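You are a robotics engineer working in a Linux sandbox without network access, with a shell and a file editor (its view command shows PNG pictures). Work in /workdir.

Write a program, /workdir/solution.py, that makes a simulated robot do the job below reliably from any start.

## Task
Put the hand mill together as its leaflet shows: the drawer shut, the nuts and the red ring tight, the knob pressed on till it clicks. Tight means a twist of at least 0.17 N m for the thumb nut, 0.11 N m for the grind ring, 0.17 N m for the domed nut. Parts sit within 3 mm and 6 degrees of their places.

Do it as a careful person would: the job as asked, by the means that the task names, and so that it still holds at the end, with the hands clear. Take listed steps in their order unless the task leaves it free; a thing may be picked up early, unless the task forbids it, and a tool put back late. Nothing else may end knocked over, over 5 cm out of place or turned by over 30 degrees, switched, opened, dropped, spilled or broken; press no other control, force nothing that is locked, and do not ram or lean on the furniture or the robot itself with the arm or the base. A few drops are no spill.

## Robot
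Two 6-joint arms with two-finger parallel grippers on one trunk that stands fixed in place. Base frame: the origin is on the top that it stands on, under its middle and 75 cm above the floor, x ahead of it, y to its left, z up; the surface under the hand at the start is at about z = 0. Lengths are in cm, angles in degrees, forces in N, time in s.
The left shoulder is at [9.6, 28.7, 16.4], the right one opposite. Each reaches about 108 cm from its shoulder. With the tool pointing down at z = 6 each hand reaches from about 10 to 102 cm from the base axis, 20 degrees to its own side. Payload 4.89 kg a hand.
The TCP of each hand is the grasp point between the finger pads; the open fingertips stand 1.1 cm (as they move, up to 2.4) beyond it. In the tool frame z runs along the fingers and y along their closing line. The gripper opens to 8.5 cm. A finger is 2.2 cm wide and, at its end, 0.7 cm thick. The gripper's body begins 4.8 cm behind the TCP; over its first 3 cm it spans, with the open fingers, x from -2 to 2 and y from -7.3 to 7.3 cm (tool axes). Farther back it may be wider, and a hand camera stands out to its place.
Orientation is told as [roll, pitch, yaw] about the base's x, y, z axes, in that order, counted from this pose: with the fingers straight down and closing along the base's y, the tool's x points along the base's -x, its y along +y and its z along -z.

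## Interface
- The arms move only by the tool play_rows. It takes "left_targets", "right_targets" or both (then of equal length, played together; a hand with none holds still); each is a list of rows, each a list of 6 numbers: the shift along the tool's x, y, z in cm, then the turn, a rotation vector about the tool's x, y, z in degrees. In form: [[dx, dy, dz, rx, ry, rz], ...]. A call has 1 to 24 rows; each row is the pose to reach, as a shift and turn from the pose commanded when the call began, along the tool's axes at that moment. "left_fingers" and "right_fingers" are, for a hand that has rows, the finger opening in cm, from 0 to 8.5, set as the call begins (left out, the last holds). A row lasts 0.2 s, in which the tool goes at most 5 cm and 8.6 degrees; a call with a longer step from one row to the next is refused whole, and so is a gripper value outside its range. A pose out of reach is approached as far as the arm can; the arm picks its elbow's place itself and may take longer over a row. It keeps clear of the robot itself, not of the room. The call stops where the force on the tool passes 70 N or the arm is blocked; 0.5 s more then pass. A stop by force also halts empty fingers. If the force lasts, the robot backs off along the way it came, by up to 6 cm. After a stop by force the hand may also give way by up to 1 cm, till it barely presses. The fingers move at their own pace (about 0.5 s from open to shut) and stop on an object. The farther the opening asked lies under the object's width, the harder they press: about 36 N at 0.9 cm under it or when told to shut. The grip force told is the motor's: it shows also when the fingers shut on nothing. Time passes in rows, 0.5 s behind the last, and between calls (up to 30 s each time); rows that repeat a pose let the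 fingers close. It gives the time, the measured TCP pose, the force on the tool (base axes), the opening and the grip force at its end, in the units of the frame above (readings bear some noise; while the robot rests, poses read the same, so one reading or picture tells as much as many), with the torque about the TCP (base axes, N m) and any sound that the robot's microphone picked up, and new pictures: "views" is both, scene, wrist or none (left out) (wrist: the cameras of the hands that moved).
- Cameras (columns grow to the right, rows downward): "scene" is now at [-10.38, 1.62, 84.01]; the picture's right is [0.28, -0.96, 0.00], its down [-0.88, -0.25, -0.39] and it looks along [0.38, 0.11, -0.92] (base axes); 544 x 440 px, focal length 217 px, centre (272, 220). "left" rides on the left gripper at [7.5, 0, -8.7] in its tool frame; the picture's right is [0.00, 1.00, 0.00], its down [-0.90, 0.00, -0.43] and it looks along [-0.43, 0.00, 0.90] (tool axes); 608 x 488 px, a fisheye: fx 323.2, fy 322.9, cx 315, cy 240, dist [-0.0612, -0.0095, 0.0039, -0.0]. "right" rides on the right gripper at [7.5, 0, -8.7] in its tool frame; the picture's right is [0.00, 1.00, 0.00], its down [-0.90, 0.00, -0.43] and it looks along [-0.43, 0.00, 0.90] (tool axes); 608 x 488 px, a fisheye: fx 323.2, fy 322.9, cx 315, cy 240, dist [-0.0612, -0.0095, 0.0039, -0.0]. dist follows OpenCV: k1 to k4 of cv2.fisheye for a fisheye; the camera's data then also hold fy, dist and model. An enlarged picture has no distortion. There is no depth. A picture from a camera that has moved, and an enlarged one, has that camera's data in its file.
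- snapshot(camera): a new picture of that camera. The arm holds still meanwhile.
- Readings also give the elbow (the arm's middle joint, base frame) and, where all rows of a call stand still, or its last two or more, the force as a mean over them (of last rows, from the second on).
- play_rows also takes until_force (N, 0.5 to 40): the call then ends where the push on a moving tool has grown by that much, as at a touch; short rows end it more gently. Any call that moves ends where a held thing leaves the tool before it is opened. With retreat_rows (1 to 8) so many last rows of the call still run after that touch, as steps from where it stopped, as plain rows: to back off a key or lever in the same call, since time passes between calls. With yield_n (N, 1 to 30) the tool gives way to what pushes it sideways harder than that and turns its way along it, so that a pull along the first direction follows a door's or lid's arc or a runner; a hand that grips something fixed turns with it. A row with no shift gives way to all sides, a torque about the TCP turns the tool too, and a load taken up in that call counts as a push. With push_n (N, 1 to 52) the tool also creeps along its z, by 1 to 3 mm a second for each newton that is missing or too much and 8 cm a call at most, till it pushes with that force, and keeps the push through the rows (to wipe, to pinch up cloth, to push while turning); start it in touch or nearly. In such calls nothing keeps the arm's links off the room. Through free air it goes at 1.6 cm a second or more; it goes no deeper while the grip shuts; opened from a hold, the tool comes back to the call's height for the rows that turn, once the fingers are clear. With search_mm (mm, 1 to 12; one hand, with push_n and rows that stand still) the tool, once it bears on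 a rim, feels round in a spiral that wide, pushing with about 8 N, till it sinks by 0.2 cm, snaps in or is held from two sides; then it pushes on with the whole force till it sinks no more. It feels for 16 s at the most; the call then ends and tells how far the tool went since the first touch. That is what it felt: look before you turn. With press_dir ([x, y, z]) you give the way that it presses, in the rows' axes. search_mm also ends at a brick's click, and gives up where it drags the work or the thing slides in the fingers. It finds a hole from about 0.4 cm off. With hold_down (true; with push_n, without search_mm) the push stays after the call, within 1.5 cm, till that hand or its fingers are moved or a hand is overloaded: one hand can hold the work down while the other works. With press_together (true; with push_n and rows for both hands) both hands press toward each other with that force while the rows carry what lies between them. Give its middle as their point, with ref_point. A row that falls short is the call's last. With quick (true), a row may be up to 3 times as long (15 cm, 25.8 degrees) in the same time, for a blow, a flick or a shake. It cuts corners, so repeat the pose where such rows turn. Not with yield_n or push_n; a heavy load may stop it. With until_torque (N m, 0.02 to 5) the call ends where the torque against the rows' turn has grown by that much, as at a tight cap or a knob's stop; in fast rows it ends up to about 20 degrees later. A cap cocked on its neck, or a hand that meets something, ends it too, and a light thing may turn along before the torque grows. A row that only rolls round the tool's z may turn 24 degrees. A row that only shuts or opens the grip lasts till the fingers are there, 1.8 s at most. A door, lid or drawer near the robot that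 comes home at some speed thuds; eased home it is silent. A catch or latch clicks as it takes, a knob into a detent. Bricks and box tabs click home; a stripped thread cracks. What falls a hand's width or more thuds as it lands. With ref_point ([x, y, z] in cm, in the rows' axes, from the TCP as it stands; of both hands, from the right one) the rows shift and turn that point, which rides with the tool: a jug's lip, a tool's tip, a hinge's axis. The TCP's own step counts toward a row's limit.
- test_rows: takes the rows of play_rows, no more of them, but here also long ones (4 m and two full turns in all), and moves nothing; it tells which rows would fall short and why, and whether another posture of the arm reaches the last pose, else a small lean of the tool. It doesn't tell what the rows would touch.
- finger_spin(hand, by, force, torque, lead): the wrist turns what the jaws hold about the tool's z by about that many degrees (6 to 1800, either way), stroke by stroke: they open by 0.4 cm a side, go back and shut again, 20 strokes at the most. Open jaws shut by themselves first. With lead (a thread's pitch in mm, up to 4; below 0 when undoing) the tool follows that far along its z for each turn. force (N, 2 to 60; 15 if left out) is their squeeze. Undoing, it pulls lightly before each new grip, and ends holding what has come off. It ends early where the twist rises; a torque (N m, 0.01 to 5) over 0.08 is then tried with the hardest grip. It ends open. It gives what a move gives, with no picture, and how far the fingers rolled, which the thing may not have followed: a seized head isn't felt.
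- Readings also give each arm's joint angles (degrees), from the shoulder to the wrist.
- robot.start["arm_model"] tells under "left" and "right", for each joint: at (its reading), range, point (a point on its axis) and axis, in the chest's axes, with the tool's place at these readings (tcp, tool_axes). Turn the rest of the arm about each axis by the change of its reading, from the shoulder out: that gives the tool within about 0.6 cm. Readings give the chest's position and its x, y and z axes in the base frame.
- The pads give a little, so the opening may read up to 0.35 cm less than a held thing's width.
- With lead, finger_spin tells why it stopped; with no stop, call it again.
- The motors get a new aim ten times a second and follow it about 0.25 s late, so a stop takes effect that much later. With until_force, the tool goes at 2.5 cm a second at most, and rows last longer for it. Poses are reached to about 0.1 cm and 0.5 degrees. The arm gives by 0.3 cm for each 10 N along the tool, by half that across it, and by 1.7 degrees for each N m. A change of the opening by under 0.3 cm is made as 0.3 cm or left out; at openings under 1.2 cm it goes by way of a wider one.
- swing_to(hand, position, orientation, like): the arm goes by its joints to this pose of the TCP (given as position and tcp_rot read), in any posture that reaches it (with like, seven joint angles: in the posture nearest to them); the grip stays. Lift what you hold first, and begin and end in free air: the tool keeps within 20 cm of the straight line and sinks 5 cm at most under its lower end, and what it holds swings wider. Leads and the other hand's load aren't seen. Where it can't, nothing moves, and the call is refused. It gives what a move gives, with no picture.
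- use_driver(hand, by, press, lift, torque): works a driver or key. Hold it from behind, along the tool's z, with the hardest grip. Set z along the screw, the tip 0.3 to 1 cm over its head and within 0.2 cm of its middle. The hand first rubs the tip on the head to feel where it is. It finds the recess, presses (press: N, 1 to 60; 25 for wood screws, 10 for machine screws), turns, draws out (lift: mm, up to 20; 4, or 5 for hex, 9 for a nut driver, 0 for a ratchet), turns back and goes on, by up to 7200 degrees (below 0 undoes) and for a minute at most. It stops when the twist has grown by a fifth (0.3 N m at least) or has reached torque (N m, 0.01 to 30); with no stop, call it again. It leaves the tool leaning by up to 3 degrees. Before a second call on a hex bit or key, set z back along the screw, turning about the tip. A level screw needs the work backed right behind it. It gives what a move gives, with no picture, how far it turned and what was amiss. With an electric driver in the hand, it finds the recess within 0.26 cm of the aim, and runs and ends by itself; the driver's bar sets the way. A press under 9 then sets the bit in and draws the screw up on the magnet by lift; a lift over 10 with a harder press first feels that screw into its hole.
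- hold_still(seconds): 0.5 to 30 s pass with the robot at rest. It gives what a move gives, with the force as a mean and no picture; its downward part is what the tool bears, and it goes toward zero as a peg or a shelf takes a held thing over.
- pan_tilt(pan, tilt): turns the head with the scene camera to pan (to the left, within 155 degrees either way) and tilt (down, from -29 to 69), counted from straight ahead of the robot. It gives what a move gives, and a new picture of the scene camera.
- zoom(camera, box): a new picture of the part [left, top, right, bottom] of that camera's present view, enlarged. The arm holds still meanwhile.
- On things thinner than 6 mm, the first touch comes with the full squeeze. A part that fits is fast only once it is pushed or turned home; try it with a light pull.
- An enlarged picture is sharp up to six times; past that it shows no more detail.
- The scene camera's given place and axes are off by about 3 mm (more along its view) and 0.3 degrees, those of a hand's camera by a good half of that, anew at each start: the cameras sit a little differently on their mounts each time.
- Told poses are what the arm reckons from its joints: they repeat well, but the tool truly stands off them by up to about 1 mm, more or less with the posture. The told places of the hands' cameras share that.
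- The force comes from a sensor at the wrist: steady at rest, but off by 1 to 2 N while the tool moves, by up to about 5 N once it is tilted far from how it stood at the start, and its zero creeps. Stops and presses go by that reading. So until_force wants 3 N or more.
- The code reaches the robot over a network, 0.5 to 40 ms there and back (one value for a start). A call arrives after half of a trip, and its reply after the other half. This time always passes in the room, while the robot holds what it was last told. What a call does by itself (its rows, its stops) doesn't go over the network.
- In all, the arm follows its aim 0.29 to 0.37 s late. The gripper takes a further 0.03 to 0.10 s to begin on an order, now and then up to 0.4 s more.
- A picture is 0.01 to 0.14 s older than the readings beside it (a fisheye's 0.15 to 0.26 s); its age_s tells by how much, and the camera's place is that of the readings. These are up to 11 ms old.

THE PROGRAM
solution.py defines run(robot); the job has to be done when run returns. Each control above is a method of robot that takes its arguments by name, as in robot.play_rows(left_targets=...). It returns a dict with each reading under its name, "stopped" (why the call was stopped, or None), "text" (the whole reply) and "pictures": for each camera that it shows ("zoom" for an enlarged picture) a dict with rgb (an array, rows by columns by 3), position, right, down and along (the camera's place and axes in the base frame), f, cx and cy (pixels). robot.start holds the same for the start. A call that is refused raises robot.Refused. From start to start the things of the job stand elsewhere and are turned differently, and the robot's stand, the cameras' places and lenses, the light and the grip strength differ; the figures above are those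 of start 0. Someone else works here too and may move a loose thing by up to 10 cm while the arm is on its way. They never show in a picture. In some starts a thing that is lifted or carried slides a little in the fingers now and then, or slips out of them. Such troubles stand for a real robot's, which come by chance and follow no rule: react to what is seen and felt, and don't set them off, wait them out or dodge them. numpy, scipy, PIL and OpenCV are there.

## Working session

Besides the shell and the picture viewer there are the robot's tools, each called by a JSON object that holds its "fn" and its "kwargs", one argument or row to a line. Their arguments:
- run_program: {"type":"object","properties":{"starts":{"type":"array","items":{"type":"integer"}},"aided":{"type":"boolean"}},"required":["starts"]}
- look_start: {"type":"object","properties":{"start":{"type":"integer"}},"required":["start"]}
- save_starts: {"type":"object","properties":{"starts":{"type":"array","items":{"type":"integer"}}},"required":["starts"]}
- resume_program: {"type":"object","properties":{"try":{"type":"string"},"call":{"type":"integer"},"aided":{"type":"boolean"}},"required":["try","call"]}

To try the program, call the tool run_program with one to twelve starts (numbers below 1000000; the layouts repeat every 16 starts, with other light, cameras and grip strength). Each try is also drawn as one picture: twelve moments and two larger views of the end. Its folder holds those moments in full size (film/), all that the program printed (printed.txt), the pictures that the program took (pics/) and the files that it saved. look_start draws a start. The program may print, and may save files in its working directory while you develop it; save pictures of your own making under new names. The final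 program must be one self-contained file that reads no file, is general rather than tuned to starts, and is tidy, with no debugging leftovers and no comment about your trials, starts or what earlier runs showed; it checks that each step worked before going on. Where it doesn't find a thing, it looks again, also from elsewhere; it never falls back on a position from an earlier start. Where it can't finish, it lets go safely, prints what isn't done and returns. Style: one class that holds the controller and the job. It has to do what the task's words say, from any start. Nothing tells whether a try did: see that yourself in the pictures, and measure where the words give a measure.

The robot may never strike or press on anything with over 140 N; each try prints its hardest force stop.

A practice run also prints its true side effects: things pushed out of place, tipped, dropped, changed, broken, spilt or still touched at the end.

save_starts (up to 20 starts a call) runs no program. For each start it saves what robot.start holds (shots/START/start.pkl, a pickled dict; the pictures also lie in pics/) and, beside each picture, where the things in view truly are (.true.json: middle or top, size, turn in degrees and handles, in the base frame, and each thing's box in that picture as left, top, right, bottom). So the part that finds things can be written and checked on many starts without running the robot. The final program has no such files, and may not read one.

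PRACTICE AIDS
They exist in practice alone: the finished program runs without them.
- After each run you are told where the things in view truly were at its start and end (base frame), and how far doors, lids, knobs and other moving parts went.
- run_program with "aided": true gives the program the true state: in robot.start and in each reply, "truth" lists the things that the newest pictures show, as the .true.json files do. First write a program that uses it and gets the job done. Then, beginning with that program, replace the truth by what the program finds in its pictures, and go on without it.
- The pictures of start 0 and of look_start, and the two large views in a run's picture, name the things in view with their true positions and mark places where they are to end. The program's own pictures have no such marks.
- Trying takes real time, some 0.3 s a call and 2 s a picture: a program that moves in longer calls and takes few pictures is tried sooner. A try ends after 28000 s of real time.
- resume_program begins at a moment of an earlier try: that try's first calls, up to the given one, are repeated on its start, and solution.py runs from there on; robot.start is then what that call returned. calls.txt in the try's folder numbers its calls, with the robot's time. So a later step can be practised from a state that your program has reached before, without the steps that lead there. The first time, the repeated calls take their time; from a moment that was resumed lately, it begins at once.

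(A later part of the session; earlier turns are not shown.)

{"fn": "run_program", "kwargs": {
  "starts": [35,36,38,40,42,44,46,47],
  "aided": true
}}

```text
start 35: the program ran to its end; ended at 237 s after 102 calls; force stops 0; side effects: none; picture: runs/030_start35/film.png
truly, at the start (base frame, cm): mill case middle [39.4, 17.4, 6.9], turned 149.0 degrees; grounds drawer middle [18.6, 25.0, 1.9], turned 123.0 degrees; mill spindle middle [37.3, -23.8, 6.8], turned -92.0 degrees; cone burr middle [20.7, 7.8, 0.9], turned 108.0 degrees; ring burr middle [36.9, 42.8, 0.9], turned -115.0 degrees; bean hopper middle [27.5, 43.2, 2.1], turned -159.0 degrees; bearing bridge middle [49.2, 40.4, 0.9], turned 93.0 degrees; mill spring middle [21.5, 15.3, 0.6], turned 160.0 degrees; spring collar middle [21.4, -11.4, 0.4], turned 167.0 degrees; mill crank middle [48.8, -4.8, 1.1], turned 48.0 degrees; thumb nut middle [25.8, -27.6, 0.7], turned -168.0 degrees; thumb nut middle [22.8, -0.9, 0.7], turned 7.0 degrees; grind ring middle [32.2, -10.4, 2.1], turned -176.0 degrees; domed nut middle [39.8, -18.6, 2.3], turned -167.0 degrees; crank knob middle [30.1, 4.6, 1.5], turned -160.0 degrees; pizza box lid flap middle [38.5, 58.5, 0.2], turned to 0.0 degrees (shut 90.0, open 0.0)
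truly, at the end (base frame, cm): mill case middle [39.4, 17.4, 6.9], turned 149.0 degrees; grounds drawer middle [18.6, 25.0, 1.9], turned 123.0 degrees; mill spindle middle [37.3, -23.8, 6.8], turned -92.0 degrees; cone burr middle [20.7, 7.8, 0.9], turned 108.0 degrees; ring burr middle [36.9, 42.8, 0.9], turned -115.0 degrees; bean hopper middle [27.5, 43.2, 2.1], turned -159.0 degrees; bearing bridge middle [49.2, 40.4, 0.9], turned 93.0 degrees; mill spring middle [21.5, 15.3, 0.6], turned 160.0 degrees; spring collar middle [21.4, -11.4, 0.4], turned 167.0 degrees; mill crank middle [48.8, -4.8, 1.1], turned 48.0 degrees; thumb nut middle [25.8, -27.6, 0.7], turned -168.0 degrees; thumb nut middle [22.8, -0.9, 0.7], turned 7.0 degrees; grind ring middle [32.2, -10.4, 2.1], turned -176.0 degrees; domed nut middle [39.8, -18.6, 2.3], turned -167.0 degrees; crank knob middle [30.1, 4.6, 1.5], turned -160.0 degrees; pizza box lid flap middle [38.5, 58.5, 0.2], turned to 0.0 degrees (shut 90.0, open 0.0)
truly, parts that move: pizza box lid flap turns from 90 (shut) to 0 (open) degrees: 0 at the start, 0 to 0 on the way, 0 at the end
#13 26s/14 calibrated case [39.30 17.46 -0.03 y148.6 t0.0] share 0.67 moved [-0.1   0.06 -0.03] [ 0.01  0.04 -0.41]
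#28 65s/33 calibrated case [39.36 17.28 -0.01 y148.5 t0.1] share 0.65 moved [ 0.06 -0.18  0.02] [-0.05 -0.   -0.07]

start 36: the program ran to its end; ended at 214 s after 99 calls; force stops 0; side effects: none; picture: runs/030_start36/film.png
truly, at the start (base frame, cm): mill case middle [44.3, 16.2, 6.9], turned -72.0 degrees; grounds drawer middle [23.8, 20.6, 1.9], turned 132.0 degrees; mill spindle middle [40.3, -14.5, 6.8], turned -90.0 degrees; cone burr middle [31.4, 5.8, 0.9], turned 167.0 degrees; ring burr middle [41.1, 29.0, 0.9], turned 159.0 degrees; bean hopper middle [30.5, 34.8, 2.1], turned 6.0 degrees; bearing bridge middle [41.2, 48.6, 0.9], turned -99.0 degrees; mill spring middle [50.1, 3.3, 0.6], turned -138.0 degrees; spring collar middle [22.2, -12.5, 0.4], turned 97.0 degrees; mill crank middle [45.9, -21.8, 1.1], turned -145.0 degrees; thumb nut middle [23.8, 5.0, 0.7], turned 103.0 degrees; thumb nut middle [46.3, -9.9, 0.7], turned 38.0 degrees; grind ring middle [19.6, -1.5, 0.7], turned -110.0 degrees; domed nut middle [38.5, 0.6, 2.3], turned -47.0 degrees; crank knob middle [23.2, -0.8, 1.3], turned 160.0 degrees; hand mill leaflet middle [63.8, 17.5, 13.3], turned -91.0 degrees
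truly, at the end (base frame, cm): mill case middle [44.3, 16.2, 6.9], turned -72.0 degrees; grounds drawer middle [23.8, 20.6, 1.9], turned 132.0 degrees; mill spindle middle [40.3, -14.5, 6.8], turned -90.0 degrees; cone burr middle [31.4, 5.8, 0.9], turned 167.0 degrees; ring burr middle [41.1, 29.0, 0.9], turned 159.0 degrees; bean hopper middle [30.5, 34.8, 2.1], turned 6.0 degrees; bearing bridge middle [41.2, 48.6, 0.9], turned -99.0 degrees; mill spring middle [50.1, 3.3, 0.6], turned -138.0 degrees; spring collar middle [22.2, -12.5, 0.4], turned 97.0 degrees; mill crank middle [45.9, -21.8, 1.1], turned -145.0 degrees; thumb nut middle [23.8, 5.0, 0.7], turned 103.0 degrees; thumb nut middle [46.3, -9.9, 0.7], turned 38.0 degrees; grind ring middle [19.6, -1.5, 0.7], turned -110.0 degrees; domed nut middle [38.5, 0.6, 2.3], turned -47.0 degrees; crank knob middle [23.2, -0.8, 1.3], turned 160.0 degrees; pizza box lid flap middle [38.5, 63.5, 0.2], turned to 0.0 degrees (shut 90.0, open 0.0)
truly, parts that move: pizza box lid flap turns from 90 (shut) to 0 (open) degrees: 0 at the start, 0 to 0 on the way, 0 at the end
#13 27s/15 calibrated case [44.29 16.18 -0.04 y-72.0 t0.1] share 0.63 moved [-0.01 -0.02 -0.04] [-0.09 -0.02 -0.02]
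#28 65s/35 calibrated case [44.15 16.15 -0.03 y-71.9 t0.0] share 0.66 moved [-0.14 -0.04  0.01] [0.06 0.02 0.12]

start 38: the program ran to its end; ended at 216 s after 97 calls; force stops 0; side effects: none; picture: runs/030_start38/film.png
truly, at the start (base frame, cm): mill case middle [35.0, 10.2, 6.9], turned -78.0 degrees; grounds drawer middle [26.9, 25.4, 1.9], turned 101.0 degrees; mill spindle middle [41.7, -19.2, 6.8], turned -91.0 degrees; cone burr middle [18.9, -2.9, 0.9], turned 145.0 degrees; ring burr middle [38.9, 25.1, 0.9], turned 79.0 degrees; bean hopper middle [24.1, 40.3, 2.1], turned 92.0 degrees; bearing bridge middle [46.2, 39.7, 0.9], turned -178.0 degrees; mill spring middle [20.3, 14.7, 0.6], turned 95.0 degrees; spring collar middle [51.5, -25.7, 0.4], turned -162.0 degrees; mill crank middle [48.6, 4.0, 1.1], turned -100.0 degrees; thumb nut middle [28.4, -21.5, 2.1], turned 102.0 degrees; thumb nut middle [23.7, -4.2, 0.7], turned -27.0 degrees; grind ring middle [50.7, -6.6, 0.7], turned 57.0 degrees; domed nut middle [41.1, -11.5, 2.3], turned 58.0 degrees; crank knob middle [22.1, -12.2, 1.5], turned 101.0 degrees; mill parts board middle [36.3, -11.1, 1.1], turned -91.0 degrees
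truly, at the end (base frame, cm): mill case middle [35.0, 10.2, 6.9], turned -78.0 degrees; grounds drawer middle [26.9, 25.4, 1.9], turned 101.0 degrees; mill spindle middle [41.7, -19.2, 6.8], turned -91.0 degrees; cone burr middle [18.9, -2.9, 0.9], turned 145.0 degrees; ring burr middle [38.9, 25.1, 0.9], turned 79.0 degrees; bean hopper middle [24.1, 40.3, 2.1], turned 92.0 degrees; bearing bridge middle [46.2, 39.7, 0.9], turned -178.0 degrees; mill spring middle [20.3, 14.7, 0.6], turned 95.0 degrees; spring collar middle [51.5, -25.7, 0.4], turned -162.0 degrees; mill crank middle [48.6, 4.0, 1.1], turned -100.0 degrees; thumb nut middle [28.4, -21.5, 2.1], turned 102.0 degrees; thumb nut middle [23.7, -4.2, 0.7], turned -27.0 degrees; grind ring middle [50.7, -6.6, 0.7], turned 57.0 degrees; domed nut middle [41.1, -11.5, 2.3], turned 58.0 degrees; crank knob middle [22.1, -12.2, 1.5], turned 101.0 degrees; pizza box lid flap middle [38.5, 58.5, 0.2], turned to 0.0 degrees (shut 90.0, open 0.0)
truly, parts that move: pizza box lid flap turns from 90 (shut) to 0 (open) degrees: 0 at the start, 0 to 0 on the way, 0 at the end
#12 23s/13 calibrated case [35.00 10.21 0.02 y-78.5 t0.0] share 0.66 moved [-0.    0.01  0.02] [-0.01 -0.04 -0.47]
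#26 60s/32 calibrated case [35.04 10.21 0.02 y-78.4 t0.0] share 0.67 moved [ 0.04 -0.    0.  ] [0.   0.02 0.09]

start 40: the program ran to its end; ended at 228 s after 98 calls; force stops 0; side effects: none; picture: runs/030_start40/film.png
truly, at the start (base frame, cm): mill case middle [35.4, 8.8, 6.9], turned 70.0 degrees; grounds drawer middle [19.3, 28.0, 1.9], turned 148.0 degrees; mill spindle middle [40.4, -22.7, 6.8], turned -94.0 degrees; cone burr middle [44.4, -25.8, 1.5], turned -144.0 degrees; ring burr middle [38.8, 29.1, 0.9], turned -43.0 degrees; bean hopper middle [32.3, 38.6, 2.1], turned 91.0 degrees; bearing bridge middle [33.9, 47.9, 0.9], turned 179.0 degrees; mill spring middle [17.6, -4.5, 0.6], turned -144.0 degrees; spring collar middle [47.8, -1.8, 0.4], turned 101.0 degrees; mill crank middle [19.5, 4.2, 1.1], turned 135.0 degrees; thumb nut middle [30.3, -28.6, 0.7], turned -158.0 degrees; thumb nut middle [47.8, 8.8, 0.7], turned 82.0 degrees; grind ring middle [45.6, 24.3, 0.7], turned -3.0 degrees; domed nut middle [30.4, -16.4, 2.3], turned 61.0 degrees; crank knob middle [25.4, -17.9, 1.5], turned 43.0 degrees; hand mill leaflet middle [64.3, 6.8, 13.3], turned -90.0 degrees
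truly, at the end (base frame, cm): mill case middle [35.4, 8.8, 6.9], turned 70.0 degrees; grounds drawer middle [19.3, 28.0, 1.9], turned 148.0 degrees; mill spindle middle [40.4, -22.7, 6.8], turned -94.0 degrees; cone burr middle [44.4, -25.8, 1.5], turned -144.0 degrees; ring burr middle [38.8, 29.1, 0.9], turned -43.0 degrees; bean hopper middle [32.3, 38.6, 2.1], turned 91.0 degrees; bearing bridge middle [33.9, 47.9, 0.9], turned 179.0 degrees; mill spring middle [17.6, -4.5, 0.6], turned -144.0 degrees; spring collar middle [47.8, -1.8, 0.4], turned 101.0 degrees; mill crank middle [19.5, 4.2, 1.1], turned 135.0 degrees; thumb nut middle [30.3, -28.6, 0.7], turned -158.0 degrees; thumb nut middle [47.8, 8.8, 0.7], turned 82.0 degrees; grind ring middle [45.6, 24.3, 0.7], turned -3.0 degrees; domed nut middle [30.4, -16.4, 2.3], turned 61.0 degrees; crank knob middle [25.4, -17.9, 1.5], turned 43.0 degrees; pizza box lid flap middle [38.5, 58.5, 0.2], turned to 0.0 degrees (shut 90.0, open 0.0)
truly, parts that move: pizza box lid flap turns from 90 (shut) to 0 (open) degrees: 0 at the start, 0 to 0 on the way, 0 at the end
#12 24s/15 calibrated case [35.40 8.76 0.02 y70.0 t0.0] share 0.56 moved [-0.   -0.04  0.02] [-0.03 -0.02 -0.02]
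#23 49s/28 calibrated case [35.46 8.73 0.02 y70.2 t0.1] share 0.72 moved [ 0.06 -0.04  0.  ] [ 0.04 -0.03  0.22]

start 42: the program ran to its end; ended at 207 s after 93 calls; force stops 0; side effects: none; picture: runs/030_start42/film.png
truly, at the start (base frame, cm): mill case middle [37.8, 11.3, 6.9], turned -168.0 degrees; grounds drawer middle [20.0, 23.9, 1.9], turned -77.0 degrees; mill spindle middle [38.7, -21.9, 6.8], turned -95.0 degrees; cone burr middle [44.1, -9.4, 1.6], turned -146.0 degrees; ring burr middle [31.2, 46.1, 0.9], turned 126.0 degrees; bean hopper middle [21.5, 38.8, 2.1], turned 74.0 degrees; bearing bridge middle [40.4, 33.2, 0.9], turned -22.0 degrees; mill spring middle [39.3, -3.8, 2.0], turned -108.0 degrees; spring collar middle [15.0, -5.9, 0.4], turned -108.0 degrees; mill crank middle [19.8, 4.8, 1.1], turned -4.0 degrees; thumb nut middle [19.2, 9.9, 0.7], turned 176.0 degrees; thumb nut middle [46.1, -15.2, 0.7], turned -151.0 degrees; grind ring middle [50.9, 21.9, 0.7], turned -157.0 degrees; domed nut middle [51.0, -3.3, 0.9], turned 124.0 degrees; crank knob middle [21.7, -21.3, 1.3], turned -148.0 degrees; pizza box lid flap middle [38.5, 58.5, 0.2], turned to 0.0 degrees (shut 90.0, open 0.0)
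truly, at the end (base frame, cm): mill case middle [37.8, 11.3, 6.9], turned -168.0 degrees; grounds drawer middle [20.0, 23.9, 1.9], turned -77.0 degrees; mill spindle middle [38.7, -21.9, 6.8], turned -95.0 degrees; cone burr middle [44.1, -9.4, 1.6], turned -146.0 degrees; ring burr middle [31.2, 46.1, 0.9], turned 126.0 degrees; bean hopper middle [21.5, 38.8, 2.1], turned 74.0 degrees; bearing bridge middle [40.4, 33.2, 0.9], turned -22.0 degrees; mill spring middle [39.3, -3.8, 2.0], turned -108.0 degrees; spring collar middle [15.0, -5.9, 0.4], turned -108.0 degrees; mill crank middle [19.8, 4.8, 1.1], turned -4.0 degrees; thumb nut middle [19.2, 9.9, 0.7], turned 176.0 degrees; thumb nut middle [46.1, -15.2, 0.7], turned -151.0 degrees; grind ring middle [50.9, 21.9, 0.7], turned -157.0 degrees; domed nut middle [51.0, -3.3, 0.9], turned 124.0 degrees; crank knob middle [21.7, -21.3, 1.3], turned -148.0 degrees; pizza box lid flap middle [38.5, 58.5, 0.2], turned to 0.0 degrees (shut 90.0, open 0.0)
truly, parts that move: pizza box lid flap turns from 90 (shut) to 0 (open) degrees: 0 at the start, 0 to 0 on the way, 0 at the end
#12 26s/15 calibrated case [37.86 11.26 -0.03 y-168.1 t0.0] share 0.65 moved [ 0.06 -0.04 -0.03] [ 0.04  0.02 -0.14]
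#24 52s/29 calibrated case [37.78 11.35 -0.04 y-168.2 t0.0] share 0.69 moved [-0.09  0.09 -0.  ] [-0.    0.01 -0.07]

start 44: the program ran to its end; ended at 195 s after 89 calls; force stops 0; side effects: none; picture: runs/030_start44/film.png
truly, at the start (base frame, cm): mill case middle [21.1, 30.3, 6.9], turned 144.0 degrees; grounds drawer middle [26.0, 51.2, 1.9], turned 108.0 degrees; mill spindle middle [40.3, 0.5, 6.8], turned -90.0 degrees; cone burr middle [48.0, 41.1, 0.9], turned 31.0 degrees; ring burr middle [46.6, 53.1, 0.9], turned -75.0 degrees; bean hopper middle [11.1, 61.5, 2.1], turned -113.0 degrees; bearing bridge middle [39.9, 61.2, 0.9], turned 174.0 degrees; mill spring middle [38.9, 25.6, 0.6], turned -156.0 degrees; spring collar middle [41.9, 39.8, 0.4], turned -175.0 degrees; mill crank middle [47.7, 21.9, 1.1], turned -71.0 degrees; thumb nut middle [32.0, 14.6, 2.1], turned 31.0 degrees; thumb nut middle [21.0, 1.3, 0.7], turned -41.0 degrees; grind ring middle [45.4, -3.8, 0.7], turned -21.0 degrees; domed nut middle [31.7, -3.3, 1.1], turned 169.0 degrees; crank knob middle [24.9, -4.2, 1.5], turned -83.0 degrees; mill parts board middle [34.8, 8.5, 1.1], turned -90.0 degrees
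truly, at the end (base frame, cm): mill case middle [21.1, 30.3, 6.9], turned 144.0 degrees; grounds drawer middle [26.0, 51.2, 1.9], turned 108.0 degrees; mill spindle middle [40.3, 0.5, 6.8], turned -90.0 degrees; cone burr middle [48.0, 41.1, 0.9], turned 31.0 degrees; ring burr middle [46.6, 53.1, 0.9], turned -75.0 degrees; bean hopper middle [11.1, 61.5, 2.1], turned -113.0 degrees; bearing bridge middle [39.9, 61.2, 0.9], turned 174.0 degrees; mill spring middle [38.9, 25.6, 0.6], turned -156.0 degrees; spring collar middle [41.9, 39.8, 0.4], turned -175.0 degrees; mill crank middle [47.7, 21.9, 1.1], turned -71.0 degrees; thumb nut middle [32.0, 14.6, 2.1], turned 31.0 degrees; thumb nut middle [21.0, 1.3, 0.7], turned -41.0 degrees; grind ring middle [45.4, -3.8, 0.7], turned -21.0 degrees; domed nut middle [31.7, -3.3, 1.1], turned 169.0 degrees; crank knob middle [24.9, -4.2, 1.5], turned -83.0 degrees; hand mill leaflet middle [64.1, 33.9, 13.3], turned -90.0 degrees
#13 29s/17 calibrated case [21.15 30.28 0.01 y143.6 t0.1] share 0.71 moved [ 0.05 -0.02  0.01] [ 0.05 -0.03 -0.36]
#27 74s/40 calibrated case [21.08 30.23 -0.05 y144.0 t0.1] share 0.69 moved [-0.07 -0.04 -0.06] [-0.   -0.02  0.34]
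#89 195s/109 hopper there is no place to look from

start 46: the program ran to its end; ended at 236 s after 102 calls; force stops 0; side effects: none; picture: runs/030_start46/film.png
truly, at the start (base frame, cm): mill case middle [38.6, 22.3, 6.9], turned -174.0 degrees; grounds drawer middle [21.9, 17.6, 1.9], turned -56.0 degrees; mill spindle middle [40.3, -14.5, 6.8], turned -90.0 degrees; cone burr middle [39.6, -5.9, 2.3], turned 29.0 degrees; ring burr middle [24.1, 36.1, 0.9], turned 147.0 degrees; bean hopper middle [26.5, 45.1, 2.1], turned 175.0 degrees; bearing bridge middle [50.6, 49.9, 0.9], turned 64.0 degrees; mill spring middle [53.9, -11.6, 0.6], turned -70.0 degrees; spring collar middle [48.4, 4.1, 0.4], turned 132.0 degrees; mill crank middle [24.9, -16.1, 1.1], turned 111.0 degrees; thumb nut middle [41.8, 5.7, 1.1], turned 0.0 degrees; thumb nut middle [32.3, -19.8, 0.7], turned -60.0 degrees; grind ring middle [19.9, -4.2, 0.7], turned -19.0 degrees; domed nut middle [21.9, -6.7, 0.9], turned 142.0 degrees; crank knob middle [45.4, -20.8, 1.5], turned -40.0 degrees; hand mill leaflet middle [63.2, 21.0, 13.3], turned -89.0 degrees
truly, at the end (base frame, cm): mill case middle [38.6, 22.3, 6.9], turned -174.0 degrees; grounds drawer middle [21.9, 17.6, 1.9], turned -56.0 degrees; mill spindle middle [40.3, -14.5, 6.8], turned -90.0 degrees; cone burr middle [39.6, -5.9, 2.3], turned 29.0 degrees; ring burr middle [24.1, 36.1, 0.9], turned 147.0 degrees; bean hopper middle [26.5, 45.1, 2.1], turned 175.0 degrees; bearing bridge middle [50.6, 49.9, 0.9], turned 64.0 degrees; mill spring middle [53.9, -11.6, 0.6], turned -70.0 degrees; spring collar middle [48.4, 4.1, 0.4], turned 132.0 degrees; mill crank middle [24.9, -16.1,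 1.1], turned 111.0 degrees; thumb nut middle [41.8, 5.7, 1.1], turned 0.0 degrees; thumb nut middle [32.3, -19.8, 0.7], turned -60.0 degrees; grind ring middle [19.9, -4.2, 0.7], turned -19.0 degrees; domed nut middle [21.9, -6.7, 0.9], turned 142.0 degrees; crank knob middle [45.4, -20.8, 1.5], turned -40.0 degrees; pizza box lid flap middle [38.5, 63.5, 0.2], turned to 0.0 degrees (shut 90.0, open 0.0)
truly, parts that move: pizza box lid flap turns from 90 (shut) to 0 (open) degrees: 0 at the start, 0 to 0 on the way, 0 at the end
#13 25s/14 calibrated case [38.64 22.30 -0.03 y-174.2 t0.1] share 0.64 moved [ 0.04  0.   -0.03] [ 0.06 -0.02 -0.22]
#28 64s/34 calibrated case [38.58 22.40 0.03 y-174.1 t0.1] share 0.65 moved [-0.06  0.1   0.06] [-0.   -0.03  0.1 ]

start 47: the program ran to its end; ended at 208 s after 97 calls; force stops 0; side effects: none; picture: runs/030_start47/film.png
truly, at the start (base frame, cm): mill case middle [36.8, 10.1, 6.9], turned 138.0 degrees; grounds drawer middle [23.2, 32.2, 1.9], turned 26.0 degrees; mill spindle middle [38.7, -21.1, 6.8], turned -90.0 degrees; cone burr middle [50.2, -7.1, 0.9], turned -29.0 degrees; ring burr middle [22.1, 44.6, 0.9], turned -66.0 degrees; bean hopper middle [21.0, 5.1, 2.1], turned -63.0 degrees; bearing bridge middle [57.7, 38.5, 0.9], turned -178.0 degrees; mill spring middle [26.3, -22.9, 2.0], turned -135.0 degrees; spring collar middle [51.2, -18.9, 0.4], turned 88.0 degrees; mill crank middle [21.2, -14.0, 1.1], turned -55.0 degrees; thumb nut middle [46.0, -1.9, 0.7], turned -15.0 degrees; thumb nut middle [49.1, 12.4, 0.7], turned -109.0 degrees; grind ring middle [22.6, -5.4, 0.7], turned 31.0 degrees; domed nut middle [37.1, -15.0, 2.3], turned 127.0 degrees; crank knob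 middle [32.8, -23.2, 2.9], turned 70.0 degrees; hand mill leaflet middle [64.2, 13.0, 13.3], turned -90.0 degrees
truly, at the end (base frame, cm): mill case middle [36.8, 10.1, 6.9], turned 138.0 degrees; grounds drawer middle [23.2, 32.2, 1.9], turned 26.0 degrees; mill spindle middle [38.7, -21.1, 6.8], turned -90.0 degrees; cone burr middle [50.2, -7.1, 0.9], turned -29.0 degrees; ring burr middle [22.1, 44.6, 0.9], turned -66.0 degrees; bean hopper middle [21.0, 5.1, 2.1], turned -63.0 degrees; bearing bridge middle [57.7, 38.5, 0.9], turned -178.0 degrees; mill spring middle [26.3, -22.9, 2.0], turned -135.0 degrees; spring collar middle [51.2, -18.9, 0.4], turned 88.0 degrees; mill crank middle [21.2, -14.0, 1.1], turned -55.0 degrees; thumb nut middle [46.0, -1.9, 0.7], turned -15.0 degrees; thumb nut middle [49.1, 12.4, 0.7], turned -109.0 degrees; grind ring middle [22.6, -5.4, 0.7], turned 31.0 degrees; domed nut middle [37.1, -15.0, 2.3], turned 127.0 degrees; crank knob middle [32.8, -23.2, 2.9], turned 70.0 degrees; pizza box lid flap middle [38.5, 58.5, 0.2], turned to 0.0 degrees (shut 90.0, open 0.0)
truly, parts that move: pizza box lid flap turns from 90 (shut) to 0 (open) degrees: 0 at the start, 0 to 0 on the way, 0 at the end
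#13 23s/13 calibrated case [36.83 9.97 0.03 y137.7 t0.0] share 0.64 moved [ 0.03 -0.13  0.03] [-0.05 -0.01 -0.28]
#24 48s/29 calibrated case [36.91 9.98 0.03 y137.4 t0.0] share 0.60 moved [ 0.08  0.01 -0.01] [ 0.01  0.01 -0.28]
```

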